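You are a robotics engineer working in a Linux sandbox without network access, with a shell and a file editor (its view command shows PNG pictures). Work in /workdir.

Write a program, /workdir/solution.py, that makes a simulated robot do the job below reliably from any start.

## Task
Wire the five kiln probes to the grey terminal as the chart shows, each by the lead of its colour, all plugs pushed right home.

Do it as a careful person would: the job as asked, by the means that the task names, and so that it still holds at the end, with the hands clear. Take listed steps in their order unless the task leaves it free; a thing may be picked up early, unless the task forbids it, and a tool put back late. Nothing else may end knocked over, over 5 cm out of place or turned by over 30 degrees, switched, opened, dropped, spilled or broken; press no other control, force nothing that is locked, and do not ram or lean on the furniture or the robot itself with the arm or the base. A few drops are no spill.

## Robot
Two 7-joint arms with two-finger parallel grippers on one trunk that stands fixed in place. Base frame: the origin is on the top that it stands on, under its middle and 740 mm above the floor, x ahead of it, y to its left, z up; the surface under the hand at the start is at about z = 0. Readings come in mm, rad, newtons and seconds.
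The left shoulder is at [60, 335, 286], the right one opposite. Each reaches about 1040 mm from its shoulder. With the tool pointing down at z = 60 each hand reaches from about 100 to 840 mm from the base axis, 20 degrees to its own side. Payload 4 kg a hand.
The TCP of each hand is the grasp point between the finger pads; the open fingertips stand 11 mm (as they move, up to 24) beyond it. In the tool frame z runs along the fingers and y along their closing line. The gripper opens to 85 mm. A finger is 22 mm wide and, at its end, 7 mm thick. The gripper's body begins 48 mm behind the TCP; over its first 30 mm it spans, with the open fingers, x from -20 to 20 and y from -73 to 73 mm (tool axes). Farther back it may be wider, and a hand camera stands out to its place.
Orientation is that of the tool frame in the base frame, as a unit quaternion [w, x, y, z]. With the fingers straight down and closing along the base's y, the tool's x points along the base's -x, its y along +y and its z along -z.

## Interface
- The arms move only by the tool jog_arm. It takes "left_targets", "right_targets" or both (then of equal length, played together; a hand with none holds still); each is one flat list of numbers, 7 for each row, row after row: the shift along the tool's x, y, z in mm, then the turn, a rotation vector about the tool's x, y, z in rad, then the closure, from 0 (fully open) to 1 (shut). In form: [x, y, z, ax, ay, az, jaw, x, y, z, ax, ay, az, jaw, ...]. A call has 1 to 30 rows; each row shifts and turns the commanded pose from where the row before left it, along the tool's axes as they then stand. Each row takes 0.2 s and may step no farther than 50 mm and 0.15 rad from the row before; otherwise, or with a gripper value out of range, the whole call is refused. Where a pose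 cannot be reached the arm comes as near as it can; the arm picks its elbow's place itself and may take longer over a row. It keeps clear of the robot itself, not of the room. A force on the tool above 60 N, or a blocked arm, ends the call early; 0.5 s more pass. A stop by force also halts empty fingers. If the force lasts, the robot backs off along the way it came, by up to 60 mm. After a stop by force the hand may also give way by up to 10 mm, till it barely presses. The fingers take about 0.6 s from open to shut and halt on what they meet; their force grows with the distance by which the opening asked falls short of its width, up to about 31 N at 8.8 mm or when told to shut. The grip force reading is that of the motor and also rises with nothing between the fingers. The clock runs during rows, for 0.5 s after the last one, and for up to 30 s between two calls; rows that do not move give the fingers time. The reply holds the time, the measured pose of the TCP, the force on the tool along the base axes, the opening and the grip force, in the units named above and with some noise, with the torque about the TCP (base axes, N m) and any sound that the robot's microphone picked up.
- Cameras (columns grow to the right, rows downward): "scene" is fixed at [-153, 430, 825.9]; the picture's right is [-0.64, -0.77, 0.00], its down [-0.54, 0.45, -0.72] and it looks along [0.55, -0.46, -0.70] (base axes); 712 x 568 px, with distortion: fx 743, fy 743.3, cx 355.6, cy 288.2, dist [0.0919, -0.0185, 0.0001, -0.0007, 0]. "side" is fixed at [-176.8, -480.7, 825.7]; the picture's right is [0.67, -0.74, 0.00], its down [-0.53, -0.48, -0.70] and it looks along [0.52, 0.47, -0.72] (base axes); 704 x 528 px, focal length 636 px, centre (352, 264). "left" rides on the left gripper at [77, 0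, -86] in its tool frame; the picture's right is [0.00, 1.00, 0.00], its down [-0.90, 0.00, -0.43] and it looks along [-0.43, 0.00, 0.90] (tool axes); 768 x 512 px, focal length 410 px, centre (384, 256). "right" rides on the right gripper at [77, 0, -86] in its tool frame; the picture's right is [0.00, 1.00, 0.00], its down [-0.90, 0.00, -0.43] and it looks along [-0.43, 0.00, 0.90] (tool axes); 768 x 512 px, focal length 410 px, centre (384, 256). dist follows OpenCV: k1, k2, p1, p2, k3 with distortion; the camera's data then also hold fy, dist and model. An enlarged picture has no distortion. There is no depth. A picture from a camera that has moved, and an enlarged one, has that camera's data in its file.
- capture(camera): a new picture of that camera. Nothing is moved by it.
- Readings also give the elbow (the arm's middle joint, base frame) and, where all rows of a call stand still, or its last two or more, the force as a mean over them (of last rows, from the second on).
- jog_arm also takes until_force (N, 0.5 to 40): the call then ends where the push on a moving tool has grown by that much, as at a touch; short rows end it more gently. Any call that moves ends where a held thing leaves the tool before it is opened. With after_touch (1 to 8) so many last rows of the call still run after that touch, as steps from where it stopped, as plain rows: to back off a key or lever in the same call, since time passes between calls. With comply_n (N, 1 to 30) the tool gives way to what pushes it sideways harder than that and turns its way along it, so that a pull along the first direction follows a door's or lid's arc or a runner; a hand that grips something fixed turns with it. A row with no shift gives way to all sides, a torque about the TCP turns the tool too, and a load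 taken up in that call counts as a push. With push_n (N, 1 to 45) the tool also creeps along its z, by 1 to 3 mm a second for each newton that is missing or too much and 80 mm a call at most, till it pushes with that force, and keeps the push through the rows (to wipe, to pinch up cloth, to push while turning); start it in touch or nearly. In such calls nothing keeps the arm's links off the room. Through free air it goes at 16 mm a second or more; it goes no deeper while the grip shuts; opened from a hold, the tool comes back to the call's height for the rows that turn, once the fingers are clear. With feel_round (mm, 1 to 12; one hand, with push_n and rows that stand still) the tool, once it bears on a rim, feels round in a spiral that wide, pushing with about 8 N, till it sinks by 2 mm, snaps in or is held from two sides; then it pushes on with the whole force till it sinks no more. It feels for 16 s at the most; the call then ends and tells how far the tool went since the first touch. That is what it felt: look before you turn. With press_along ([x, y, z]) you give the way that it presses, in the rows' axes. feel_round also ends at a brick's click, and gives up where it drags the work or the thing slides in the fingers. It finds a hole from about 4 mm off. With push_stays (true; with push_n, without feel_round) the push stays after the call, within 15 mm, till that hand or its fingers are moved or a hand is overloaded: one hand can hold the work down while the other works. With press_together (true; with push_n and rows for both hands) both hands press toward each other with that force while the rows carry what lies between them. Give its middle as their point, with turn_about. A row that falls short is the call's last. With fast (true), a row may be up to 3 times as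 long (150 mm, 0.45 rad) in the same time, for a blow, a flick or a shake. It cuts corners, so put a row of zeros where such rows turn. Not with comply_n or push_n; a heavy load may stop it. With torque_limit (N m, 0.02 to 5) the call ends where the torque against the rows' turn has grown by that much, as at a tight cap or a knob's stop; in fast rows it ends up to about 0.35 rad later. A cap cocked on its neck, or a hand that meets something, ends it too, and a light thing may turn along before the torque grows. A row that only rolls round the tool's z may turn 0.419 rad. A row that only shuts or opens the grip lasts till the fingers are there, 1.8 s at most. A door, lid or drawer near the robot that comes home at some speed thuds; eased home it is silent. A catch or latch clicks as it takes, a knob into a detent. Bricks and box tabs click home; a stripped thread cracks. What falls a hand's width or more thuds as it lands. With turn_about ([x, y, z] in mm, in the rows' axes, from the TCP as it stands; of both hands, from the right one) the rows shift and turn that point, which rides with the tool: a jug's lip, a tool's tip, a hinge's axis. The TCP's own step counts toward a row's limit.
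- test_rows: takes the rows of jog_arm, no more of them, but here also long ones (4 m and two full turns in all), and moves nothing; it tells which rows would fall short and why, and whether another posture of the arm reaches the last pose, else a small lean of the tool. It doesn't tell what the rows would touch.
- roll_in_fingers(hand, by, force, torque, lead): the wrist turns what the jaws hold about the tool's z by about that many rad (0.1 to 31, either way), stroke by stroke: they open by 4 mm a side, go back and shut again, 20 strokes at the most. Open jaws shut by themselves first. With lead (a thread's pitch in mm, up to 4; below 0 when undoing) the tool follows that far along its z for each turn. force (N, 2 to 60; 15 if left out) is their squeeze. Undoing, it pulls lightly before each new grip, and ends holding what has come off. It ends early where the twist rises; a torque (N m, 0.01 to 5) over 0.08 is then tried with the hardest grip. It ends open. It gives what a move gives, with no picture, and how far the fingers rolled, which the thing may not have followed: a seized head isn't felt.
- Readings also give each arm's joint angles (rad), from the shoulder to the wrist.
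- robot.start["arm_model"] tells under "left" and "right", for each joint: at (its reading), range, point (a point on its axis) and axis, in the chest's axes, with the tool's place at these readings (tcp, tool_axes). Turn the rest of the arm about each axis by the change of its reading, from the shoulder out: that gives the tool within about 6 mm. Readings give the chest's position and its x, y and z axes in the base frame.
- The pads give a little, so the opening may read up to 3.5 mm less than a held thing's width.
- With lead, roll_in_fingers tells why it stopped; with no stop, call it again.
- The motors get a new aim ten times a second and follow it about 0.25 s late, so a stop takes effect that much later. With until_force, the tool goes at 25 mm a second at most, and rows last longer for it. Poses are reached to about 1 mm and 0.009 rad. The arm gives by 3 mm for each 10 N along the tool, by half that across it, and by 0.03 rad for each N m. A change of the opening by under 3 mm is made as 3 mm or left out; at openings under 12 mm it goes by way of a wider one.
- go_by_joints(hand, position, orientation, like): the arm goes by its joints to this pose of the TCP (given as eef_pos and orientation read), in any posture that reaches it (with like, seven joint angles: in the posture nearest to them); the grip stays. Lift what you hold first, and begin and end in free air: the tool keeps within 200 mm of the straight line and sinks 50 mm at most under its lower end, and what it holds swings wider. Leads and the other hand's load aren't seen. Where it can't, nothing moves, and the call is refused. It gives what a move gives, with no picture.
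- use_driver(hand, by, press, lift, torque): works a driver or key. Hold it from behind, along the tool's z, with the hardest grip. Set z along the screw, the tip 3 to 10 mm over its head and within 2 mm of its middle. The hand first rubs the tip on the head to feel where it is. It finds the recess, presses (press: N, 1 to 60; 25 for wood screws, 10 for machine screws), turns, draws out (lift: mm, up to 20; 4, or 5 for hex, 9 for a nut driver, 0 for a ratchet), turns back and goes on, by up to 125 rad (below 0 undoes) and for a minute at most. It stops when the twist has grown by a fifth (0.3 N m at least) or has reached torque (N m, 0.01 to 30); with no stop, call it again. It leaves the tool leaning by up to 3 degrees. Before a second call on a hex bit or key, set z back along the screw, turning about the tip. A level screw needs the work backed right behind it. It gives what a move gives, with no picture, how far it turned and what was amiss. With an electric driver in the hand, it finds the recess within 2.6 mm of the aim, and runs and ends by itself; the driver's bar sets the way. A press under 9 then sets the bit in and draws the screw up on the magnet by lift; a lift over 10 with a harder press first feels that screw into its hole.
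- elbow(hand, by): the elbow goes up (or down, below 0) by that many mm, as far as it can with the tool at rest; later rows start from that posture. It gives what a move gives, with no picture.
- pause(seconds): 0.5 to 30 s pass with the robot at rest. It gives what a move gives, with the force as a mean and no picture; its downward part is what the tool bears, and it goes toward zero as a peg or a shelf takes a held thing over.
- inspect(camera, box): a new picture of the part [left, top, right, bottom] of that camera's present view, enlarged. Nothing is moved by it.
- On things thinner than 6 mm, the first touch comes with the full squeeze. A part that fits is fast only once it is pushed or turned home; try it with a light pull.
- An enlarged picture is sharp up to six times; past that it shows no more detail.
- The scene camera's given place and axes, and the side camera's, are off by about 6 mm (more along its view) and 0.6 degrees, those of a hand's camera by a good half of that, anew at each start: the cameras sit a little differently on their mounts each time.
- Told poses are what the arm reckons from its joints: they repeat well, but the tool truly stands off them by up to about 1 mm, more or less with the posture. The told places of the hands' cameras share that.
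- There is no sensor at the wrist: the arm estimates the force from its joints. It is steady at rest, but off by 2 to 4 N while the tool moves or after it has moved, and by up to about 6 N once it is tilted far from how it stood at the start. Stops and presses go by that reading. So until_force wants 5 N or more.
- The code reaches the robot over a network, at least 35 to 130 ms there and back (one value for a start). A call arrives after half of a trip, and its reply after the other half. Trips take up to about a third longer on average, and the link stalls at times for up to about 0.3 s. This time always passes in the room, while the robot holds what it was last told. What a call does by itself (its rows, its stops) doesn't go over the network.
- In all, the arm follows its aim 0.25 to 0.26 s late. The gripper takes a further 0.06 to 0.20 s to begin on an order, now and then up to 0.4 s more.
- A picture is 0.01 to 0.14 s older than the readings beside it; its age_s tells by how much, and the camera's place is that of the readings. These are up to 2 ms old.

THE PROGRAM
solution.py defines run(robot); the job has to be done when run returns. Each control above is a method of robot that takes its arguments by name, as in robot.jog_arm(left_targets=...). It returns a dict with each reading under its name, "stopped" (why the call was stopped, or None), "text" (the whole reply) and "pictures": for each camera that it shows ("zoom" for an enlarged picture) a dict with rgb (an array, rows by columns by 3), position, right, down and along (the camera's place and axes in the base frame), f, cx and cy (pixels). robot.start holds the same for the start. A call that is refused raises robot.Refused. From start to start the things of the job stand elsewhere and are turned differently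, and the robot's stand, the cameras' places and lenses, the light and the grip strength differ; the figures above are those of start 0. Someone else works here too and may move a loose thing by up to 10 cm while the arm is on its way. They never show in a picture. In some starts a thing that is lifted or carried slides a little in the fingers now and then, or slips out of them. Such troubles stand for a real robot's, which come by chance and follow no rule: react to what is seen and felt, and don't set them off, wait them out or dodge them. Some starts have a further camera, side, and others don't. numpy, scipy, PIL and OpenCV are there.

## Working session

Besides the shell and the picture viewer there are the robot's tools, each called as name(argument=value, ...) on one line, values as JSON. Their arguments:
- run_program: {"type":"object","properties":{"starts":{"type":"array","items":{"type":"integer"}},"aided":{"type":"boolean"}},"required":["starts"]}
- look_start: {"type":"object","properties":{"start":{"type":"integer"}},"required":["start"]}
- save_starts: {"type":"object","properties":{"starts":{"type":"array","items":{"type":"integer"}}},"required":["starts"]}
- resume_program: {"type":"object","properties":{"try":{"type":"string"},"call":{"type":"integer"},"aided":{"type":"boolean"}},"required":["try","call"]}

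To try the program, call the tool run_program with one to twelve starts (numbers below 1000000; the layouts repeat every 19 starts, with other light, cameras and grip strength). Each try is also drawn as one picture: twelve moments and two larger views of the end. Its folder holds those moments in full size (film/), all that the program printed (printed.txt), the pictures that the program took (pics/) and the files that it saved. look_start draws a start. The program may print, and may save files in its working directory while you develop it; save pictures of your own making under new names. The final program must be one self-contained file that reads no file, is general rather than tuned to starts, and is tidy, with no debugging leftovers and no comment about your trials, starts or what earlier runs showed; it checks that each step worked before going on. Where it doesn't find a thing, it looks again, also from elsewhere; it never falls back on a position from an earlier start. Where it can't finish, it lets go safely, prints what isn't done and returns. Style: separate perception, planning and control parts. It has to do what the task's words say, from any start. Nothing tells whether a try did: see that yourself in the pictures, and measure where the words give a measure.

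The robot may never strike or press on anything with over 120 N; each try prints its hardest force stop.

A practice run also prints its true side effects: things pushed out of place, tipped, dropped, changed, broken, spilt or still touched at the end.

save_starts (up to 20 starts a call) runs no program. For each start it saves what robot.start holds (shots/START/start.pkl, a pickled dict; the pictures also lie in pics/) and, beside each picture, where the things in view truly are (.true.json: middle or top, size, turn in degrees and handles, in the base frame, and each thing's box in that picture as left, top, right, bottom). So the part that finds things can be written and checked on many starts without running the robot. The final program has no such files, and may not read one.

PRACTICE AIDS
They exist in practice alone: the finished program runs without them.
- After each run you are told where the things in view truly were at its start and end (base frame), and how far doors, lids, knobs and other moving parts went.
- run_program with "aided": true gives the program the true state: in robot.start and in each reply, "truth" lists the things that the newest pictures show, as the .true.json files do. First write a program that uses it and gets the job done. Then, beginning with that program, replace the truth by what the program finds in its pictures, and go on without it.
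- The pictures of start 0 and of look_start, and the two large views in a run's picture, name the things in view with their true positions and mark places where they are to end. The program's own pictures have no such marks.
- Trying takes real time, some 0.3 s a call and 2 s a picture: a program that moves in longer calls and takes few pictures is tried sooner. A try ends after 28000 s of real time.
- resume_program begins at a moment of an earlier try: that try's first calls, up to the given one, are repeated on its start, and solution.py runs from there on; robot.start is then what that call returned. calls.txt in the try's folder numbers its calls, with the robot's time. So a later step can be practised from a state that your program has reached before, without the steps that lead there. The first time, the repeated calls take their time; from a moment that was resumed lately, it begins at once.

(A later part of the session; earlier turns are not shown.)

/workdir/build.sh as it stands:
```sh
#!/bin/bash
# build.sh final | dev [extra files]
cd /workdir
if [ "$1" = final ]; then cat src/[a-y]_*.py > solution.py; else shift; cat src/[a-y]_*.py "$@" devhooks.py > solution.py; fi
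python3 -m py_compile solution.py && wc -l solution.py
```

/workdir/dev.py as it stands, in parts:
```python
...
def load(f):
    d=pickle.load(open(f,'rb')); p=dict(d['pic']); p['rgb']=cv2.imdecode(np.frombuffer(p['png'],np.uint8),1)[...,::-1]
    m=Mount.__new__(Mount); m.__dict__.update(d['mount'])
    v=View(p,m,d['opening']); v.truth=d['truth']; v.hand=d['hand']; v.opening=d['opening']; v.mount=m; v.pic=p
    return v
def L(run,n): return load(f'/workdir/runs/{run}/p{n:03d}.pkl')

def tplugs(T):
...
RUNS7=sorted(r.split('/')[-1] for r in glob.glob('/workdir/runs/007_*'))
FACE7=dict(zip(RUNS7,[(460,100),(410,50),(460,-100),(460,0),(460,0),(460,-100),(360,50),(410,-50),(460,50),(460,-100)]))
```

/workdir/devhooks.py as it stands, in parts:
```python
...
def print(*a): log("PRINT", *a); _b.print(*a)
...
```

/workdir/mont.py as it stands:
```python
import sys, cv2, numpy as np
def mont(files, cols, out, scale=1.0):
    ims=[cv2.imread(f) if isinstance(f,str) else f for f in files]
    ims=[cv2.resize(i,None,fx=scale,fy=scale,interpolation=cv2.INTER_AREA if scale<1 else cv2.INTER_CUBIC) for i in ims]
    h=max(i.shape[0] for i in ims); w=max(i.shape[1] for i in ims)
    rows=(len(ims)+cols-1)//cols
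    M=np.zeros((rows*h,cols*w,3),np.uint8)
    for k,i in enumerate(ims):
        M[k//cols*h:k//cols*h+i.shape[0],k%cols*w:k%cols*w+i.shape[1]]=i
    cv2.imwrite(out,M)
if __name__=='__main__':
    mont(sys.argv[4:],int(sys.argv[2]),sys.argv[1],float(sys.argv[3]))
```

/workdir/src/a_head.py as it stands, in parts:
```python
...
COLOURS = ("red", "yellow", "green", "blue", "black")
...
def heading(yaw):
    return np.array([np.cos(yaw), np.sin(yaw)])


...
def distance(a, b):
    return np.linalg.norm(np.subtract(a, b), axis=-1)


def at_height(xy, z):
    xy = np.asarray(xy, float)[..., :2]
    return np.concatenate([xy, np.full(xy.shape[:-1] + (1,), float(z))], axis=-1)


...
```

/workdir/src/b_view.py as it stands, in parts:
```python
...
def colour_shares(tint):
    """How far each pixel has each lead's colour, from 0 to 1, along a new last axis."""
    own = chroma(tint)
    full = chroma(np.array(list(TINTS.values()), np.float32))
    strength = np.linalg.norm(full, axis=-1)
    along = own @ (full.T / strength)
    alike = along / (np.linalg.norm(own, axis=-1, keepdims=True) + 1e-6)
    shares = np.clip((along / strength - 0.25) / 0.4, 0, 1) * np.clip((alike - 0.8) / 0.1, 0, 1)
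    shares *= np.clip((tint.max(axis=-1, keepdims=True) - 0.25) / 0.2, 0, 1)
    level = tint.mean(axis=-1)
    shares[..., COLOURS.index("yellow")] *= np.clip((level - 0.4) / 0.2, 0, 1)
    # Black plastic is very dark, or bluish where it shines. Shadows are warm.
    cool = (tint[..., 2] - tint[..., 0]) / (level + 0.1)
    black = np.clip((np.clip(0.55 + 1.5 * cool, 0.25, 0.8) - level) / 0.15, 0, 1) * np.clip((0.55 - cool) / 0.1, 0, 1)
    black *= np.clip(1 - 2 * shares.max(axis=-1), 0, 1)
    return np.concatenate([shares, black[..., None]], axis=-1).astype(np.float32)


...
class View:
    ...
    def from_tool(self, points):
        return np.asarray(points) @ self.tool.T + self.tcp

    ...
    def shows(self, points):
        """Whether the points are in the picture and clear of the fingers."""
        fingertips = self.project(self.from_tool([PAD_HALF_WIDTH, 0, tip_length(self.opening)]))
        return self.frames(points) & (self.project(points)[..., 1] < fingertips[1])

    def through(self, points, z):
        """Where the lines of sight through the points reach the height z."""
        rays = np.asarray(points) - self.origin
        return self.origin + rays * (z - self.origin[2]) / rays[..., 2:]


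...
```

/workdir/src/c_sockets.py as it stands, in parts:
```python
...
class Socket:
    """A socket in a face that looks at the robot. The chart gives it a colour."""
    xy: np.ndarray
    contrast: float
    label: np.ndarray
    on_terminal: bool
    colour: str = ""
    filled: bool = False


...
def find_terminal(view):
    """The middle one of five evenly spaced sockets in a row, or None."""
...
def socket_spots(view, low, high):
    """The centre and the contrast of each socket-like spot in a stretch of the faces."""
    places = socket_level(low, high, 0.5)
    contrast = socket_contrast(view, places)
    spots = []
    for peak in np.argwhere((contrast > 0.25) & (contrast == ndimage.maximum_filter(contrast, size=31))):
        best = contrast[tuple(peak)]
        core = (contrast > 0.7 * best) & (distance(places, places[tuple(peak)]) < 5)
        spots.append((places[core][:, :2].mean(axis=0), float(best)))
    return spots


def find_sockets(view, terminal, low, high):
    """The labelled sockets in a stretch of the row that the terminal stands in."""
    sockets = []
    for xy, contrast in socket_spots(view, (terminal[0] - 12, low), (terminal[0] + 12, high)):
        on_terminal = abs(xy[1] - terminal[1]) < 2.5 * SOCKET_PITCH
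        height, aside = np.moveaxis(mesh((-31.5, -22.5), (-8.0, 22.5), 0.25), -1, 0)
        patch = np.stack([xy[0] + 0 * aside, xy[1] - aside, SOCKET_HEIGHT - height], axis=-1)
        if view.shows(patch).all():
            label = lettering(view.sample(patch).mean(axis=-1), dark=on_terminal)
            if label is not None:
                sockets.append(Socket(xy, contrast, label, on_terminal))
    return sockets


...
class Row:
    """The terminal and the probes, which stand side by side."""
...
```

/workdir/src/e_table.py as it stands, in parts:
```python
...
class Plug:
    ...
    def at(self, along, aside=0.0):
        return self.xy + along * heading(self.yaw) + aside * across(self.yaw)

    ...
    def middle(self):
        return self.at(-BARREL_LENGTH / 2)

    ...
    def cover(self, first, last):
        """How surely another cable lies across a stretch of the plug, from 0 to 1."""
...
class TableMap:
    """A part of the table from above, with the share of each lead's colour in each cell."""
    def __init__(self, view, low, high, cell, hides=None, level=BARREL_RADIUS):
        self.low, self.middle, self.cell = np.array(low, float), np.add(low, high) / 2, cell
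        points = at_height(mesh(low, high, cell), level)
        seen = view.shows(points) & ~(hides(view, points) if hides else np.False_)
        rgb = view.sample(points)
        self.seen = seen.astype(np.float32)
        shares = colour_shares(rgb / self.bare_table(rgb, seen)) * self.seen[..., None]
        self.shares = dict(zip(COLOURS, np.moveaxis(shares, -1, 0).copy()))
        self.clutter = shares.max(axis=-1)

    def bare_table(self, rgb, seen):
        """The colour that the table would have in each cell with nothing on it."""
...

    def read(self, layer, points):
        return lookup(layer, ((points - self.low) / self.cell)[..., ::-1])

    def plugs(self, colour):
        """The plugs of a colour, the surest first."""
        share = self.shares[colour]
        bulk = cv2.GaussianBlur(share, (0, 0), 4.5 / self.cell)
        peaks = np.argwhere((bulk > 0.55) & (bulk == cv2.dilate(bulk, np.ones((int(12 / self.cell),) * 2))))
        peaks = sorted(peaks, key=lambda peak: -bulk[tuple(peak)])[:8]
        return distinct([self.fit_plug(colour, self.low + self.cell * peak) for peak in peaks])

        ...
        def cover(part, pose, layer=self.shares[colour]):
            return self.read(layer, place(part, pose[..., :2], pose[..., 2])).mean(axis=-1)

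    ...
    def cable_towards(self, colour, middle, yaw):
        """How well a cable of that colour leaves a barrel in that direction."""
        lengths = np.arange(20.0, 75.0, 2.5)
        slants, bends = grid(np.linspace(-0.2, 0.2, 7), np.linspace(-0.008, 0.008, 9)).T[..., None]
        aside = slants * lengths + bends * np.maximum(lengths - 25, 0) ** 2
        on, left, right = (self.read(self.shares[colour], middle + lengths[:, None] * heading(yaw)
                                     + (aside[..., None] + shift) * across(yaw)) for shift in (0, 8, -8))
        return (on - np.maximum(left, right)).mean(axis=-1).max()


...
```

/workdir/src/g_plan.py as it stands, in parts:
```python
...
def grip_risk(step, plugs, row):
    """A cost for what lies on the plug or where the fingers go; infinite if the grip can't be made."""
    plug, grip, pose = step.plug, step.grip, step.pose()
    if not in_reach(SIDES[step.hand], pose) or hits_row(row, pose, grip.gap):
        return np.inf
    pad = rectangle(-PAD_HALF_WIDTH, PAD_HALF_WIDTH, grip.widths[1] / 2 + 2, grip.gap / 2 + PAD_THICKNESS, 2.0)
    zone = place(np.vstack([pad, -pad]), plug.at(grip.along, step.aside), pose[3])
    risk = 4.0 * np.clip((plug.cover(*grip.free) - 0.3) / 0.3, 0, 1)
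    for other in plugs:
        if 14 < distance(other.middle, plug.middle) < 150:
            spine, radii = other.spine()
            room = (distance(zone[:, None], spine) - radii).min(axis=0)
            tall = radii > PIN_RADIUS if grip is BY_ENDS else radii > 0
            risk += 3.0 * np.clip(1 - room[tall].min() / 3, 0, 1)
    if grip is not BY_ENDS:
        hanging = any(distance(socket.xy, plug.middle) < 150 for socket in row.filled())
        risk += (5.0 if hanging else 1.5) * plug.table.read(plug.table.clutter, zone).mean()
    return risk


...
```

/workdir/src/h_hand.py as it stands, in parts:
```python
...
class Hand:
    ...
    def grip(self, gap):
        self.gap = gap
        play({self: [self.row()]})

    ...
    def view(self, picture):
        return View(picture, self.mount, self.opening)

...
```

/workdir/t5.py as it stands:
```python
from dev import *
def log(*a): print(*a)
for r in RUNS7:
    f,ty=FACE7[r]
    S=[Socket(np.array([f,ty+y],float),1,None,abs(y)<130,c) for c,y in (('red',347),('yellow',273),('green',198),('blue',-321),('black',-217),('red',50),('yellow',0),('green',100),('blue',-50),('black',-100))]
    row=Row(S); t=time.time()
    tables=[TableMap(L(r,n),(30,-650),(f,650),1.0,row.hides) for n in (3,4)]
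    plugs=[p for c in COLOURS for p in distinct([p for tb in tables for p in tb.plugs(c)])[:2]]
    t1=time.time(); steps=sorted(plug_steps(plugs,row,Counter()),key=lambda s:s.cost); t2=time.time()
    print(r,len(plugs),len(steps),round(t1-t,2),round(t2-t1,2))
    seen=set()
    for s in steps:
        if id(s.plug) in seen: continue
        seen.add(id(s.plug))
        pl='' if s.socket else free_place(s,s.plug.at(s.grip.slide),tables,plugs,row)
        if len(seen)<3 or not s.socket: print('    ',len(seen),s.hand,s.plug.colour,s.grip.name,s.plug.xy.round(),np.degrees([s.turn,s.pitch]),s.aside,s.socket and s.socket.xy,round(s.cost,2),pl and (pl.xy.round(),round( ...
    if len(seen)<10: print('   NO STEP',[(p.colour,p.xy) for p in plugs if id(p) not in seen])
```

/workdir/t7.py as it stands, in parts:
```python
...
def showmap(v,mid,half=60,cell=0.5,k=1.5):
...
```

```bash
cd /workdir && cat > t9.py <<'EOF'
# validate plug finding against truth, survey pictures (run 007: n=3,4; 008: all survey-like)
import sys
from dev import *
FACE={**FACE7,'008_start0':(460,0),'008_start22':(410,50),'008_start23':(460,-100),'008_start31':(360,50)}
def rowfor(r,truth):
    f,ty=FACE[r]
    S=[Socket(np.array([f,ty+y],float),1,None,abs(y)<130,c) for c,y in (('red',347),('yellow',273),('green',198),('blue',-321),('black',-217),('red',50),('yellow',0),('green',100),('blue',-50),('black',-100))]
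    for col,c,d in tplugs(truth):
        if c[2]>40 and c[0]>f-15:
            for s in S:
                if s.colour==col and abs(s.xy[1]-c[1])<10: s.filled=True
    return Row(S)
bad=0;tot=0;miss=0;ghost=0;errs=[]
for r in FACE:
    for f in sorted(glob.glob(f'runs/{r}/p*.pkl')):
        d=pickle.load(open(f,'rb'))
        if d['pic']['f']>500 or not d['truth']: continue
        v=load(f); n=int(f[-7:-4])
        if n<3: continue
        close=v.tcp[2]<160
        look=v.axes[2]
        if not close and (look[0]>0.55 or v.tcp[0]>FACE[r][0]+5): continue
        if r.startswith('008') and not close and n%3: continue
        row=rowfor(r,v.truth)
        if close:
            mid=v.through(v.from_tool([0,0,20]),7.5)[:2]*0+ (v.tcp+v.tool[:,2]*(v.tcp[2]-7.5)/-v.tool[2,2])[:2]
            T=TableMap(v,mid-100,mid+100,0.5,row.hides)
        else: T=TableMap(v,(30,-700),(row.face,700),1.0,row.hides)
        tp=[t for t in tplugs(v.truth) if t[1][2]<30]
        for c in COLOURS:
            for p in T.plugs(c):
                if close and distance(p.middle,mid)>40: continue
                cands=[t for t in tp if t[0]==c]
                t=min(cands,key=lambda t:distance(t[1][:2],p.middle)) if cands else None
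                if t is None or distance(t[1][:2],p.middle)>25:
                    ghost+=1; print('ghost',r,n,close,c,p.middle.round(),round(p.score,2)); continue
                tot+=1
                e=distance(p.at(-5),t[1][:2])
                flipped=(t[1][:2]-p.middle)@heading(p.yaw)<0
                if flipped: bad+=1; print('FLIP',r,n,close,c,p.middle.round(),round(p.score,2),'true',t[1])
                else:
                    errs.append((close,e))
                    if e>(3 if close else 8): print('off',r,n,close,c,p.middle.round(),round(p.score,2),round(e,1))
E=np.array(errs)
print(tot,'flips',bad,'ghosts',ghost,'close err',np.percentile(E[E[:,0]==1,1],[50,90,100]),'survey',np.percentile(E[E[:,0]==0,1],[50,90,100]))
EOF
time python3 t9.py
```

```text
FLIP 007_start22 4 False black [ 327. -133.] 0.66 true [ 328. -140.    7.]
off 007_start28 4 False yellow [206. 232.] 0.51 10.0
FLIP 007_start30 4 False black [375. 132.] 0.71 true [377. 142.   7.]
FLIP 007_start31 3 False black [ 337. -151.] 0.46 true [ 340. -162.    7.]
FLIP 007_start31 4 False red [231. 199.] 0.98 true [234. 199.   7.]
off 007_start33 4 False black [429. 288.] 0.58 9.1
off 007_start37 4 False red [419.   1.] 0.97 8.1
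off 007_start37 4 False black [418. 203.] 0.94 8.9
off 008_start0 15 False yellow [146. 233.] 0.39 13.0
off 008_start0 33 False yellow [145. 237.] 0.44 9.1
off 008_start22 15 False green [247. 270.] 0.53 10.0
off 008_start22 18 False red [ 296. -283.] 0.39 14.9
ghost 008_start22 24 True black [268. -30.] 0.36
ghost 008_start22 27 True black [276. -34.] 0.35
off 008_start22 33 False green [247. 271.] 0.42 12.3
off 008_start22 87 False yellow [ 391. -231.] 0.55 9.0
ghost 008_start22 87 False blue [316. -22.] 0.51
ghost 008_start22 90 False blue [312. -18.] 0.46
ghost 008_start22 99 False blue [316. -25.] 0.45
ghost 008_start22 102 False yellow [ 306. -155.] 0.5
ghost 008_start22 102 False blue [317. -16.] 0.44
ghost 008_start22 108 False blue [316. -13.] 0.58
ghost 008_start22 111 False blue [324. -20.] 0.45
off 008_start22 117 False yellow [ 392. -231.] 0.52 9.1
ghost 008_start22 117 False blue [317. -23.] 0.51
ghost 008_start22 120 False blue [312. -17.] 0.45
off 008_start23 47 True black [ 440. -276.] 0.83 3.2
off 008_start23 60 True black [ 440. -276.] 0.76 3.3
FLIP 008_start31 15 False red [232. 202.] 0.98 true [234. 199.   7.]
FLIP 008_start31 18 False red [232. 201.] 0.97 true [234. 199.   7.]
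ghost 008_start31 18 False black [  94. -371.] 0.39
FLIP 008_start31 24 False black [ 339. -152.] 0.67 true [ 340. -162.    7.]
FLIP 008_start31 27 False black [ 338. -151.] 0.71 true [ 340. -162.    7.]
FLIP 008_start31 30 False black [ 337. -152.] 0.69 true [ 339. -162.    8.]
ghost 008_start31 43 True black [ 200. -140.] 0.4
414 flips 9 ghosts 13 close err [1.33925294 2.00549678 3.32515741] survey [ 2.8621814   5.28031489 14.92398671]
real	0m40.734s
user	0m39.754s
sys	0m1.375s
```

```bash
cd /workdir && cat > t10.py <<'EOF'
from t7 import *
ims=[]
for r,n,m in (('007_start22',4,(328,-140)),('007_start30',4,(377,142)),('007_start31',3,(340,-162)),('008_start31',24,(340,-162)),('007_start31',4,(234,199)),('008_start22',108,(316,-13))):
    print(r,n); ims.append(showmap(L(r,n),np.array(m,float),half=80,k=1.1))
mont(ims,2,'view/a.png')
EOF
python3 t10.py
```

```text
007_start22 4
   green [ 243.8 -237.4] -94 0.66 cover 0.03
   black [ 327.2 -118. ] 88 0.61 cover 0.00
007_start30 4
   red [343.4 169.3] 85 0.9 cover 0.00
   black [377.5 116.2] -82 0.73 cover 0.00
007_start31 3
   black [ 335.1 -134.1] 94 0.53 cover 0.00
008_start31 24
   black [ 336.6 -135.7] 94 0.63 cover 0.00
   black [ 359.2 -246.2] 156 0.41 cover 0.00
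007_start31 4
   red [232.  214.4] 89 0.98 cover 0.00
008_start22 108
   yellow [416.5  67.5] 0 0.46 cover 0.00
   blue [317.    1.1] 87 0.59 cover 0.00
   blue [416.5  14.5] 0 0.56 cover 0.00
```

View /workdir/view/a.png

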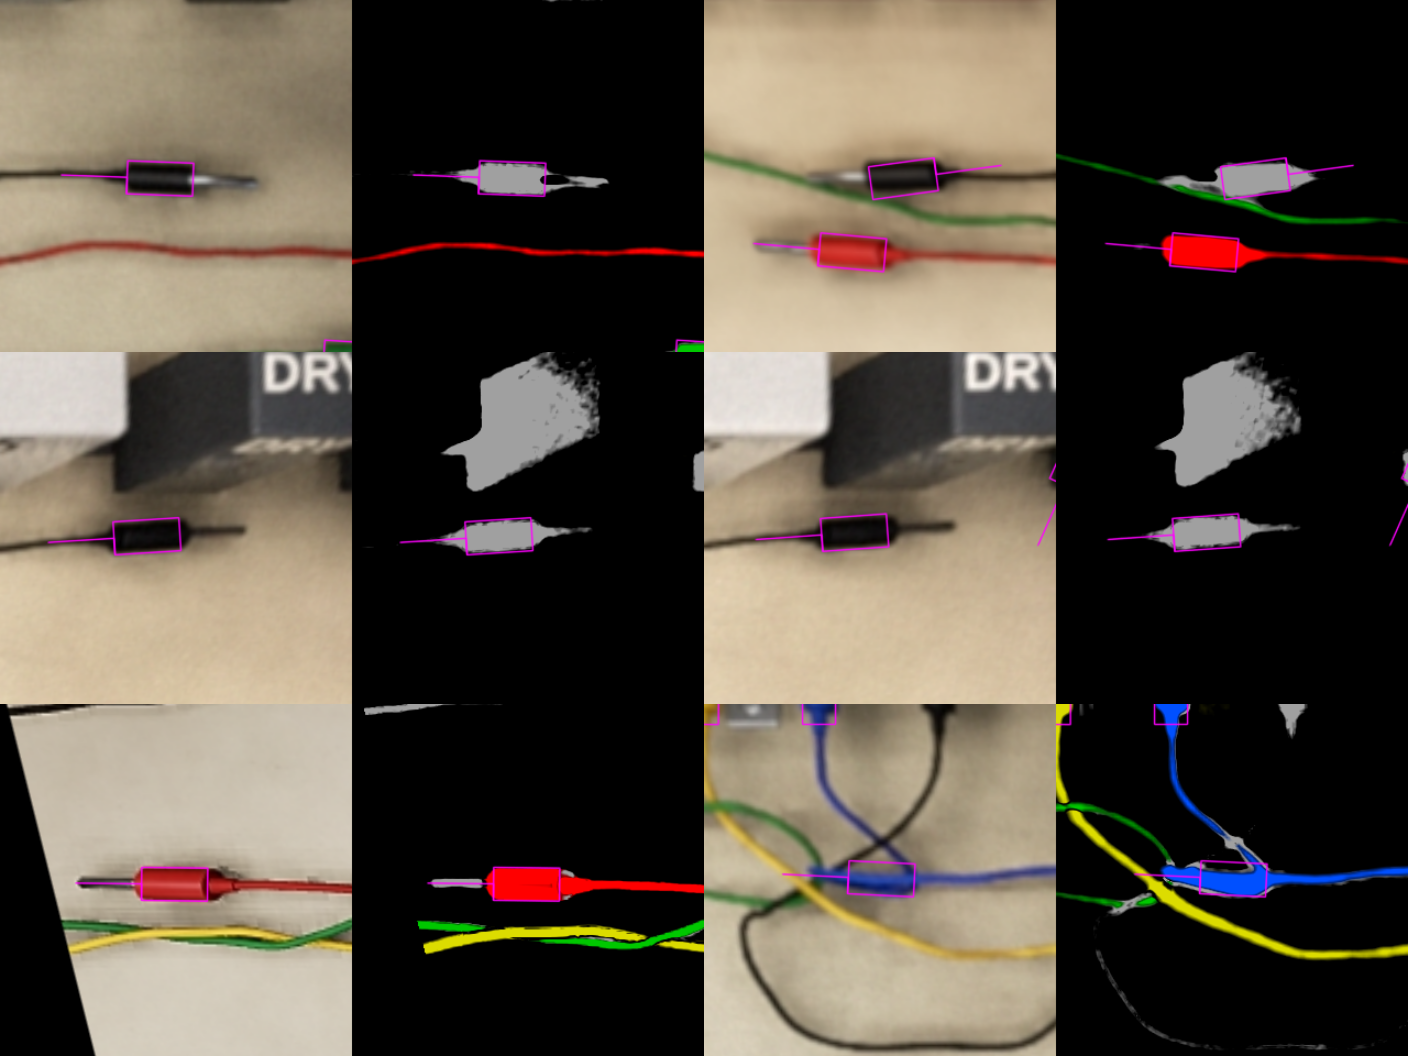

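```bash
cd /workdir && python3 - <<'EOF'
import re
p='src/e_table.py'; s=open(p).read()
old='''        shares = colour_shares(rgb / self.bare_table(rgb, seen)) * self.seen[..., None]
'''
new='''        tint = rgb / self.bare_table(rgb, seen)
        shares = colour_shares(tint)
        shares[..., -1] = np.maximum(shares[..., -1], self.black_lines(tint, shares[..., :-1].max(axis=-1)))
        shares *= self.seen[..., None]
'''
assert old in s
s=s.replace(old,new)
old='''    def read(self, layer, points):
'''
new='''    def black_lines(self, tint, coloured):
        """The share of thin black cable, which blurs to a colourless line that is darker than both its sides."""
        def disc(width):
            return cv2.getStructuringElement(cv2.MORPH_ELLIPSE, (int(width / self.cell) | 1,) * 2)

        smooth = cv2.GaussianBlur(tint, (0, 0), 0.6 / self.cell)
        dip = 1 - smooth / np.maximum(cv2.morphologyEx(smooth, cv2.MORPH_CLOSE, disc(9)), 0.5)
        least, most = dip.min(axis=-1), dip.max(axis=-1)
        share = np.clip((least - 0.2) / 0.2, 0, 1) * np.clip((least / (most + 1e-6) - 0.7) / 0.1, 0, 1)
        thin = np.clip((cv2.morphologyEx(smooth, cv2.MORPH_CLOSE, disc(9)).mean(axis=-1) - 0.45) / 0.1, 0, 1)
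        return share * thin * np.clip(1 - 2 * cv2.dilate(coloured, disc(4)), 0, 1)

    def read(self, layer, points):
'''
s=s.replace(old,new,1)
open(p,'w').write(s)
EOF
python3 t10.py
```

```text
007_start22 4
   green [ 243.8 -237.4] -94 0.66 cover 0.03
   black [ 325.9 -147.9] -93 0.86 cover 0.00
007_start30 4
   red [343.4 169.3] 85 0.9 cover 0.00
   black [374.  146.7] 93 0.84 cover 0.00
007_start31 3
   black [ 336.9 -164. ] -86 0.86 cover 0.00
008_start31 24
   black [ 338.7 -165.6] -86 0.85 cover 0.00
   black [ 359.2 -246.2] 156 0.41 cover 0.00
007_start31 4
   red [232.  214.4] 89 0.98 cover 0.00
008_start22 108
   yellow [416.5  67.5] 0 0.46 cover 0.00
   blue [317.    1.1] 87 0.59 cover 0.00
   blue [416.5  14.5] 0 0.56 cover 0.00
   black [420.3 -39.9] 3 0.38 cover 0.00
```

View /workdir/view/a.png

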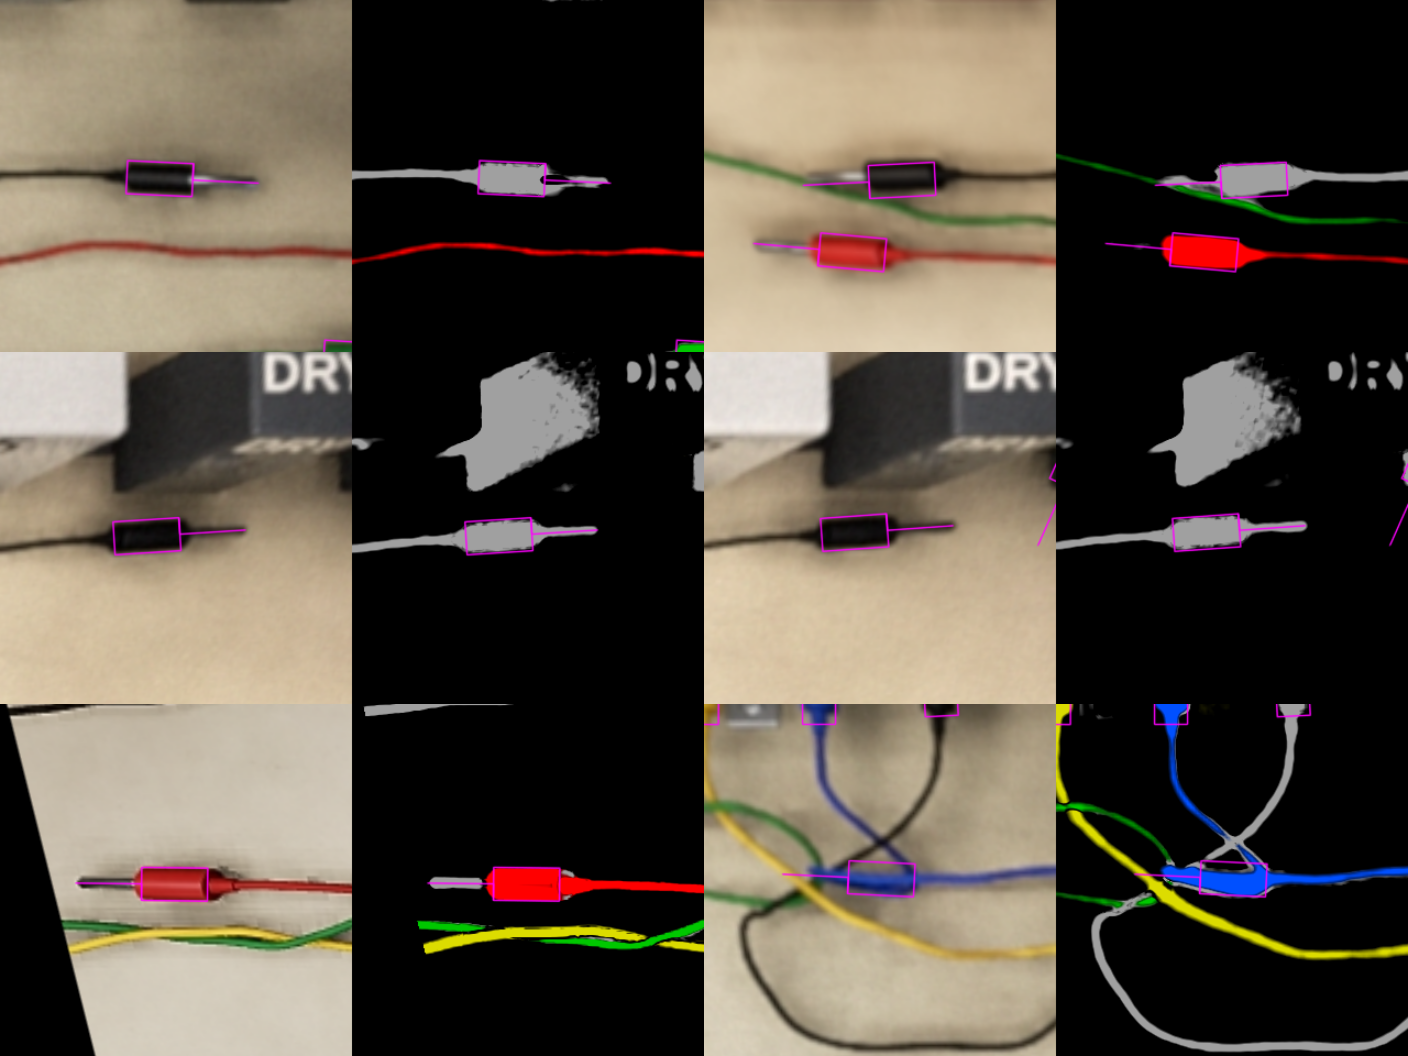

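```bash
cd /workdir && python3 - <<'EOF'
p='src/e_table.py'; s=open(p).read()
a=s.index('        smooth = cv2.GaussianBlur(tint, (0, 0), 0.6 / self.cell)')
b=s.index('    def read(self, layer, points):')
s=s[:a]+'''        smooth = cv2.GaussianBlur(tint, (0, 0), 0.6 / self.cell)
        sides = cv2.morphologyEx(smooth, cv2.MORPH_CLOSE, disc(9))
        dip = 1 - smooth / np.maximum(sides, 0.5)
        least, most = dip.min(axis=-1), dip.max(axis=-1)
        share = ramp(least, 0.2, 0.4) * ramp(least / (most + 1e-6), 0.7, 0.8) * ramp(sides.mean(axis=-1), 0.45, 0.55)
        return share * ramp(cv2.dilate(coloured, disc(4)), 0.5, 0.0)

'''+s[b:]
s=s.replace('''        lengths = np.arange(20.0, 75.0, 2.5)
''','''        lengths = np.arange(35.0 if colour == "black" else 20.0, 76.0, 2.5)  # A pin may look black too.
''')
open(p,'w').write(s)
p='src/a_head.py'; s=open(p).read()
s=s.replace('''def at_height(xy, z):''','''def ramp(value, none, full):
    """0 up to one bound, 1 from the other on, and rising evenly between them."""
    return np.clip((value - none) / (full - none), 0, 1)


def at_height(xy, z):''')
open(p,'w').write(s)
p='src/b_view.py'; s=open(p).read()
old=s[s.index('    shares = np.clip((along / strength - 0.25)'):s.index('    return np.concatenate([shares, black[..., None]]')]
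new='''    shares = ramp(along / strength, 0.25, 0.65) * ramp(alike, 0.8, 0.9)
    shares *= ramp(tint.max(axis=-1, keepdims=True), 0.25, 0.45)
    level = tint.mean(axis=-1)
    shares[..., COLOURS.index("yellow")] *= ramp(level, 0.4, 0.6)
    # Black plastic is very dark, or bluish where it shines. Shadows are warm.
    cool = (tint[..., 2] - tint[..., 0]) / (level + 0.1)
    black = ramp(np.clip(0.55 + 1.5 * cool, 0.25, 0.8) - level, 0, 0.15) * ramp(cool, 0.55, 0.45)
    black *= ramp(shares.max(axis=-1), 0.5, 0)
'''
s=s.replace(old,new)
open(p,'w').write(s)
p='src/g_plan.py'; s=open(p).read()
s=s.replace("np.clip((plug.cover(*grip.free) - 0.3) / 0.3, 0, 1)","ramp(plug.cover(*grip.free), 0.3, 0.6)")
s=s.replace("np.clip(1 - room[tall].min() / 3, 0, 1)","ramp(room[tall].min(), 3, 0)")
open(p,'w').write(s)
EOF
python3 t9.py; cat t2.py | head -40
```

```text
off 007_start28 4 False yellow [206. 232.] 0.51 10.0
FLIP 007_start31 4 False red [231. 199.] 0.98 true [234. 199.   7.]
off 007_start33 4 False black [429. 288.] 0.58 9.3
off 007_start37 4 False red [419.   1.] 0.97 8.1
off 007_start37 4 False black [418. 203.] 0.94 8.9
off 008_start0 15 False yellow [146. 233.] 0.39 13.0
off 008_start0 33 False yellow [145. 237.] 0.44 9.1
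off 008_start22 15 False green [247. 270.] 0.53 10.0
off 008_start22 18 False red [ 296. -283.] 0.39 14.9
ghost 008_start22 27 True black [276. -34.] 0.37
off 008_start22 33 False green [247. 271.] 0.42 12.3
off 008_start22 87 False yellow [ 391. -231.] 0.55 9.0
ghost 008_start22 87 False blue [316. -22.] 0.51
ghost 008_start22 90 False blue [312. -18.] 0.46
ghost 008_start22 99 False blue [316. -25.] 0.45
ghost 008_start22 102 False yellow [ 306. -155.] 0.5
ghost 008_start22 102 False blue [317. -16.] 0.44
ghost 008_start22 108 False blue [316. -13.] 0.58
ghost 008_start22 111 False blue [324. -20.] 0.45
off 008_start22 117 False yellow [ 392. -231.] 0.52 9.1
ghost 008_start22 117 False blue [317. -23.] 0.51
ghost 008_start22 120 False blue [312. -17.] 0.45
off 008_start23 47 True black [ 440. -276.] 0.83 3.2
off 008_start23 60 True black [ 440. -276.] 0.76 3.3
ghost 008_start31 12 True black [225. -93.] 0.4
FLIP 008_start31 15 False red [232. 202.] 0.98 true [234. 199.   7.]
FLIP 008_start31 18 False red [232. 201.] 0.97 true [234. 199.   7.]
ghost 008_start31 18 False black [  94. -371.] 0.41
ghost 008_start31 43 True black [ 200. -140.] 0.4
414 flips 3 ghosts 13 close err [1.32112025 2.07052689 3.33196715] survey [ 2.85956429  5.23409013 14.92398671]
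from dev import *
np.set_printoptions(precision=2,suppress=True,linewidth=200)
ims=[]
for r in RUNS7:
    term=find_terminal(L(r,5)); S=[]
    for n in (8,9,11,12):
        for s in find_sockets(L(r,n),term,term[1]-450,term[1]+450):
            if all(distance(s.xy,o.xy)>20 for o in S): S.append(s)
    S.sort(key=lambda s:-s.xy[1])
    v=L(r,13); b=find_bars(v,term[0])
    ch=read_chart(L(r,14),term[0])
    print(r,len(S),np.array([s.contrast for s in S]),list(b),box_round_bars(v,b), 'plain ok' if read_chart(v,term[0]) and match_labels(read_chart(v,term[0]),S) else 'plain no')
    if ch is None: print('no chart'); continue
    M=match_labels(ch,S)
    print('   ',M and [(s.colour,int(s.xy[1]-term[1])) for s in M])
    for col,on in enumerate((False,True)):
        lk=np.array([[ch[c][col]@s.label for s in S if s.on_terminal==on] for c in COLOURS]); so=np.sort(lk,1)
        print('    best',so[:,-1],'second',so[:,-2])
    g=[s.label for s in S]+[ch[c][k] for k in (0,1) for c in COLOURS]
    ims.append(np.hstack([np.pad(cv2.normalize(x.reshape(32,48),None,0,255,cv2.NORM_MINMAX),3) for x in g]).astype(np.uint8)[...,None].repeat(3,2))
mont(ims,1,'view/m1.png',1)
```

```bash
cd /workdir && python3 t2.py 2>&1 | grep -v best | cut -c1-220; ./build.sh dev
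```

```text
007_start21 9 [1.16 1.1  1.4  1.73 2.29 1.8  2.01 1.16 1.34] ['red', 'yellow', 'green', 'blue'] [189, 90, 569, 350] plain no
    None
007_start22 9 [1.25 1.28 1.19 1.81 1.82 1.75 1.83 1.06 0.98] ['red', 'yellow', 'green', 'blue'] [184, 79, 570, 346] plain no
    None
007_start23 9 [1.32 1.58 1.62 2.32 1.9  1.94 2.06 1.44 1.42] ['red', 'yellow', 'green', 'blue'] [189, 82, 575, 345] plain no
    None
007_start25 9 [1.14 1.39 1.11 1.88 1.93 1.89 1.91 1.23 1.2 ] ['red', 'yellow', 'green', 'blue'] [183, 75, 574, 348] plain no
    None
007_start28 10 [0.98 1.07 1.04 1.75 1.79 1.78 1.77 1.97 1.06 1.11] ['red', 'yellow', 'green', 'blue'] [188, 75, 579, 350] plain ok
    [('red', 347), ('yellow', 273), ('green', 199), ('blue', -321), ('black', -217), ('red', 50), ('yellow', 0), ('green', 100), ('blue', -53), ('black', -103)]
007_start30 9 [1.37 1.29 1.25 1.94 1.94 1.96 1.98 1.14 1.09] ['red', 'yellow', 'green', 'blue'] [185, 74, 576, 350] plain no
    None
007_start31 10 [0.9  1.01 1.01 1.78 1.96 1.92 1.63 1.94 1.03 1.12] ['red', 'yellow', 'green', 'blue'] [191, 79, 577, 345] plain ok
    [('red', 346), ('yellow', 272), ('green', 198), ('blue', -319), ('black', -215), ('red', 50), ('yellow', 1), ('green', 100), ('blue', -50), ('black', -100)]
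007_start32 9 [1.18 1.23 1.17 1.73 1.79 1.87 1.94 1.14 1.1 ] ['red', 'yellow', 'green', 'blue'] [189, 86, 572, 349] plain no
    None
007_start33 9 [0.99 0.99 1.   1.7  1.75 1.74 1.72 0.98 1.04] ['red', 'yellow', 'green', 'blue'] [187, 74, 574, 348] plain no
    None
007_start37 10 [0.95 0.85 0.89 1.64 1.76 1.73 1.81 1.81 1.29 1.1 ] ['red', 'yellow', 'green', 'blue'] [182, 70, 576, 346] plain ok
    [('red', 348), ('yellow', 273), ('green', 198), ('blue', -321), ('black', -218), ('red', 50), ('yellow', 0), ('green', 99), ('blue', -56), ('black', -105)]
1513 solution.py
```

```bash
cd /workdir && grep -E "PIC" runs/007_start21/log.txt 2>/dev/null | head -14; grep -E "PIC|ROW" runs/008_start0/log.txt | head -12; cat > t11.py <<'EOF'
from dev import *
for r,nt,ns in [(r,5,(8,9,11,12)) for r in RUNS7[:3]]+[('008_start%d'%k,3,(4,5,6,7)) for k in (0,22,23,31)]:
    term=find_terminal(L(r,nt))
    if term is None: print(r,'noterm'); continue
    for n in ns:
        v=L(r,n)
        print(r,n,[int(round(s.xy[1]-term[1])) for s in find_sockets(v,term,term[1]-450,term[1]+450)],'spots',[int(round(s[0][1]-term[1])) for s in socket_spots(v,(term[0]-12,term[1]-450),(term[0]+12,term[1]+450))])
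EOF
python3 t11.py; diff <(sed -n '/^def find_sockets/,/^class Row/p' src_v1/c_sockets.py) <(sed -n '/^def find_sockets/,/^class Row/p' src/c_sockets.py)
```

```text
[  19.8    17] #4 PIC p001 capture {'camera': 'left'}
[  21.6    21] #6 PIC p002 capture {'camera': 'right'}
[  23.2    24] #8 PIC p003 capture {'camera': 'left'}
[  23.2    25] #9 PIC p004 capture {'camera': 'right'}
[  25.4    28] #11 PIC p005 capture {'camera': 'left'}
[  25.4    30] #12 PIC p006 capture {'camera': 'right'}
[  27.5    34] #14 PIC p007 capture {'camera': 'left'}
[  27.5    35] #15 PIC p008 inspect {'camera': 'left', 'box': [112, 185, 307, 251]}
[  27.5    36] #16 PIC p009 inspect {'camera': 'left', 'box': [331, 184, 627, 250]}
[  27.5    38] #17 PIC p010 capture {'camera': 'right'}
[  27.5    39] #18 PIC p011 inspect {'camera': 'right', 'box': [467, 188, 662, 253]}
[  27.5    40] #19 PIC p012 inspect {'camera': 'right', 'box': [151, 188, 442, 253]}
[  30.4    43] #21 PIC p013 capture {'camera': 'right'}
[  30.4    44] #22 PIC p014 inspect {'camera': 'right', 'box': [195, 91, 569, 356]}
[   1.9     3] #2 PIC p001 capture {'camera': 'left'}
[   6.6     9] #4 PIC p002 capture {'camera': 'right'}
[   8.9    13] #6 PIC p003 capture {'camera': 'left'}
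[  10.4    15] #8 PIC p004 inspect {'camera': 'left', 'box': [86, 185, 343, 248]}
[  10.4    17] #9 PIC p005 inspect {'camera': 'left', 'box': [277, 184, 636, 248]}
[  10.4    18] #10 PIC p006 inspect {'camera': 'right', 'box': [428, 180, 694, 245]}
[  10.4    19] #11 PIC p007 inspect {'camera': 'right', 'box': [126, 180, 497, 245]}
[  13.2    23] #13 PIC p008 capture {'camera': 'right'}
[  13.2    25] #14 PIC p009 inspect {'camera': 'right', 'box': [140, 71, 530, 337]}
[  13.2    25] ROW 459.4976923076923 [('red', 459.6, 350.8), ('yellow', 459.4, 275.5), ('green', 459.0, 200.4), ('blue', 459.7, -320.2), ('black', 459.9, -214.8), ('red', 459.2, 50.4), ('yellow', 458.8, 0.6), ('green', 459.3, 100.5), ('blue', 459.7, -48.9), ('black', 459.7, -99.1)]
[  15.8    28] #16 PIC p010 capture {'camera': 'left'}
[  15.8    30] #17 PIC p011 capture {'camera': 'right'}
007_start21 8 [100, 50] spots [100, 50, 0]
007_start21 9 [349, 274, 199] spots [349, 274, 199]
007_start21 11 [-1, -51] spots [46, -1, -101, -51]
007_start21 12 [-216, -321] spots [-239, -216, -321]
007_start22 8 [51, 100] spots [51, 100, 1]
007_start22 9 [348, 274, 200] spots [348, 274, 200]
007_start22 11 [-53, -4] spots [-103, -53, -4, 45]
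007_start22 12 [-321, -217] spots [-240, -321, -217]
007_start23 8 [50, 99] spots [1, 50, 99]
007_start23 9 [197, 272, 347] spots [197, 272, 347]
007_start23 11 [-55, -5] spots [-105, -55, -5]
007_start23 12 [-323, -219] spots [-323, -219]
008_start0 4 [1, 50, 100] spots [-50, 1, 50, 100]
008_start0 5 [200, 276, 351] spots [200, 276, 351]
008_start0 6 [-49, 1, -99] spots [-49, 1, 52, -99]
008_start0 7 [-320, -215] spots [-320, -215]
008_start22 4 [100, -1, 49, 38] spots [100, -1, 49, -51, 38]
008_start22 5 [276, 351, 200] spots [276, 351, 200]
008_start22 6 [-101, -51, -1] spots [-101, -51, -1, 48, 57]
008_start22 7 [-321, -216] spots [-321, -216]
008_start23 4 [0, 50, 99] spots [-49, 0, 50, 99]
008_start23 5 [199, 274, 350] spots [199, 274, 350]
008_start23 6 [-102, -52, -2] spots [-102, -52, -2, 48]
008_start23 7 [-323, -218] spots [-323, -218]
008_start31 4 [0, 50, 100] spots [-50, 0, 50, 100]
008_start31 5 [200, 275, 350] spots [200, 275, 350]
008_start31 6 [-98, -48, 3] spots [-98, -48, 54, 3, 63]
008_start31 7 [-184, -240, -320, -214] spots [-184, -240, -320, -214]
```

```bash
cd /workdir && cat > t11.py <<'EOF'
from dev import *
T=[];G=[]
for r,nt,ns in [(r,5,(8,9,11,12)) for r in RUNS7]+[('008_start%d'%k,3,(4,5,6,7)) for k in (0,22,23,31)]:
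    term=find_terminal(L(r,nt))
    for n in ns:
        v=L(r,n)
        for xy,c in socket_spots(v,(term[0]-12,term[1]-450),(term[0]+12,term[1]+450)):
            y=xy[1]-term[1]
            (T if min(abs(y-k) for k in (350,275,200,100,50,0,-50,-100,-215,-320))<7 else G).append((round(c,2),int(y)))
print(sorted(T)[:10]); print(sorted(G)[::-1])
EOF
python3 t11.py
```

```text
[(0.25, 6), (0.44, -96), (0.83, 350), (0.85, 273), (0.89, 198), (0.9, 346), (0.92, 350), (0.95, 275), (0.95, 348), (0.97, 45)]
[(2.14, -7), (0.78, 39), (0.46, 57), (0.44, 37), (0.39, -238), (0.34, 39), (0.31, -184), (0.28, -239), (0.27, 63), (0.27, -185), (0.26, -240)]
```

```bash
cd /workdir && python3 - <<'EOF'
p='src/c_sockets.py'; s=open(p).read()
s=s.replace("ndimage.maximum_filter(contrast, size=31))):","ndimage.maximum_filter(contrast, size=81))):")
s=s.replace("        if view.shows(patch).all():\n","        if contrast > 0.5 and view.shows(patch).all():\n")
s=s.replace("sockets.append(Socket(xy, contrast, label, on_terminal))","sockets.append(Socket(xy, label, on_terminal))")
s=s.replace("    xy: np.ndarray\n    contrast: float\n    label","    xy: np.ndarray\n    label")
open(p,'w').write(s)
for p in ('t5.py','t9.py'):
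    s=open(p).read().replace("float),1,None,","float),None,"); open(p,'w').write(s)
EOF
python3 t11.py; python3 t5.py | cut -c1-150 | head -50; ./build.sh dev
```

```text
[(0.83, 350), (0.85, 273), (0.89, 198), (0.9, 346), (0.92, 350), (0.95, 275), (0.95, 348), (0.97, 45), (0.97, 274), (0.98, -321)]
[(2.14, -7), (0.78, 39), (0.39, -238), (0.31, -184), (0.28, -239), (0.27, -185), (0.26, -240)]
007_start21 10 260 1.03 0.23
     1 right red ends [ 421. -280.] [90.  0.] 0 None -0.07 (array([ 346., -280.]), -88)
     2 left black ends [422. 366.] [-90.   0.] 0 None -0.07 (array([347., 411.]), 85)
     3 left red ends [401. 248.] [-90.   0.] 0 None -0.02 (array([326., 233.]), 89)
     4 left yellow ends [410. -54.] [90.  0.] 0 None 0.06 (array([320., -69.]), -94)
     8 left green ends [287. 342.] [-90. -20.] 0 None 2.49 (array([347., 402.]), 90)
     9 left blue ends [253. 321.] [-90. -20.] 0 None 2.61 (array([313., 201.]), 86)
     10 left blue barrel [ 220. -211.] [180.   0.] 0 None 2.73 (array([ 267., -131.]), -94)
007_start22 10 293 0.91 0.26
     1 right black barrel [ 326. -144.] [0. 0.] 0 [ 410. -167.] -1.5 
     2 left black ends [351. 384.] [-90.   0.] 0 None -0.02 (array([291., 534.]), 89)
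     3 right red ends [ 293. -316.] [ 90. -20.] 0 None 0.32 (array([ 263., -106.]), -90)
     4 right green ends [ 245. -236.] [ 90. -20.] 0 None 2.47 (array([ 260., -101.]), -89)
     5 left green ends [243. 295.] [-90. -20.] 0 None 2.47 (array([273., 145.]), 90)
     6 left blue ends [ 207. -155.] [90.  0.] 0 None 2.56 (array([ 252., -125.]), -87)
     7 left yellow ends [ 149. -218.] [90.  0.] 0 None 2.79 (array([269., -98.]), -90)
     8 left blue ends [180. 375.] [-90. -40.] 0 None 2.84 (array([270., 150.]), 92)
     9 right yellow ends [140. 314.] [-90.   0.] 0 None 2.91 (array([230., 119.]), 91)
007_start23 10 228 1.07 0.2
     1 right red barrel [ 338. -329.] [0. 0.] 0 [460. -50.] -1.64 
     2 left black ends [410. 232.] [-90.   0.] 0 None -0.04 (array([275., 157.]), 87)
     3 right green ends [ 415. -402.] [90.  0.] 0 None -0.03 (array([ 340., -447.]), -81)
     4 left green ends [432. 104.] [ 90. -20.] 0 None 0.46 (array([297., 134.]), 55)
     5 right black ends [ 444. -284.] [-90. -20.] -5 None 0.55 (array([ 309., -194.]), -92)
     7 right blue ends [ 265. -412.] [ 90. -20.] 0 None 2.59 (array([ 340., -442.]), -82)
     9 left yellow ends [181. 213.] [-90. -20.] 0 None 2.82 (array([271., 153.]), 87)
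     10 left yellow ends [ 164. -318.] [90.  0.] 0 None 2.99 (array([ 299., -183.]), -92)
007_start25 10 296 1.05 0.27
     1 left red ends [418. 285.] [-90.   0.] 0 None -0.03 (array([283., 150.]), 77)
     2 left green ends [402. 144.] [-90.   0.] 0 None -0.02 (array([282., 144.]), 92)
     8 right green ends [ 300. -374.] [ 90. -20.] 0 None 2.48 (array([ 345., -389.]), -105)
     9 left yellow ends [209. 400.] [-90. -20.] 0 None 2.73 (array([329., 475.]), 90)
007_start28 10 316 1.08 0.27
     1 right red barrel [ 373. -353.] [0. 0.] 0 [460.  50.] -1.75 
     2 left blue barrel [334. 375.] [0. 0.] 0 [460. -50.] -1.63 
     5 left red ends [348. 156.] [-90.   0.] 0 None 1.16 (array([303., 156.]), 83)
     6 right blue ends [ 408. -148.] [90.  0.] 0 None 2.14 (array([ 318., -163.]), -85)
     7 left green ends [296. 268.] [-90. -20.] 0 None 2.47 (array([326., 223.]), 90)
     9 left yellow ends [209. 255.] [-90. -20.] 0 None 2.75 (array([254., 135.]), 83)
     10 left yellow barrel [ 137. -271.] [180.   0.] 0 None 3.03 (array([ 262., -146.]), -98)
007_start30 10 308 1.06 0.29
     1 right black barrel [ 392. -383.] [0. 0.] 0 [ 460. -317.] -1.79 
     2 left black barrel [373. 147.] [0. 0.] 0 [ 460. -200.] -1.6 
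     3 left green ends [395. 274.] [-90.   0.] 0 None 0.04 (array([335., 244.]), 77)
     7 right green ends [ 276. -242.] [ 90. -20.] 0 None 2.55 (array([ 261., -137.]), -103)
     8 right yellow ends [ 200. -288.] [ 90. -20.] 0 None 2.75 (array([ 260., -138.]), -90)
     9 right blue ends [ 201. -384.] [ 90. -20.] 0 None 2.76 (array([ 336., -444.]), -93)
     10 left yellow ends [187. 243.] [-90. -20.] 0 None 2.8 (array([322., 228.]), 91)
007_start31 10 245 0.88 0.22
     1 left black ends [304. 362.] [-90. -20.] 0 None 0.14 (array([259., 137.]), 91)
1512 solution.py
```

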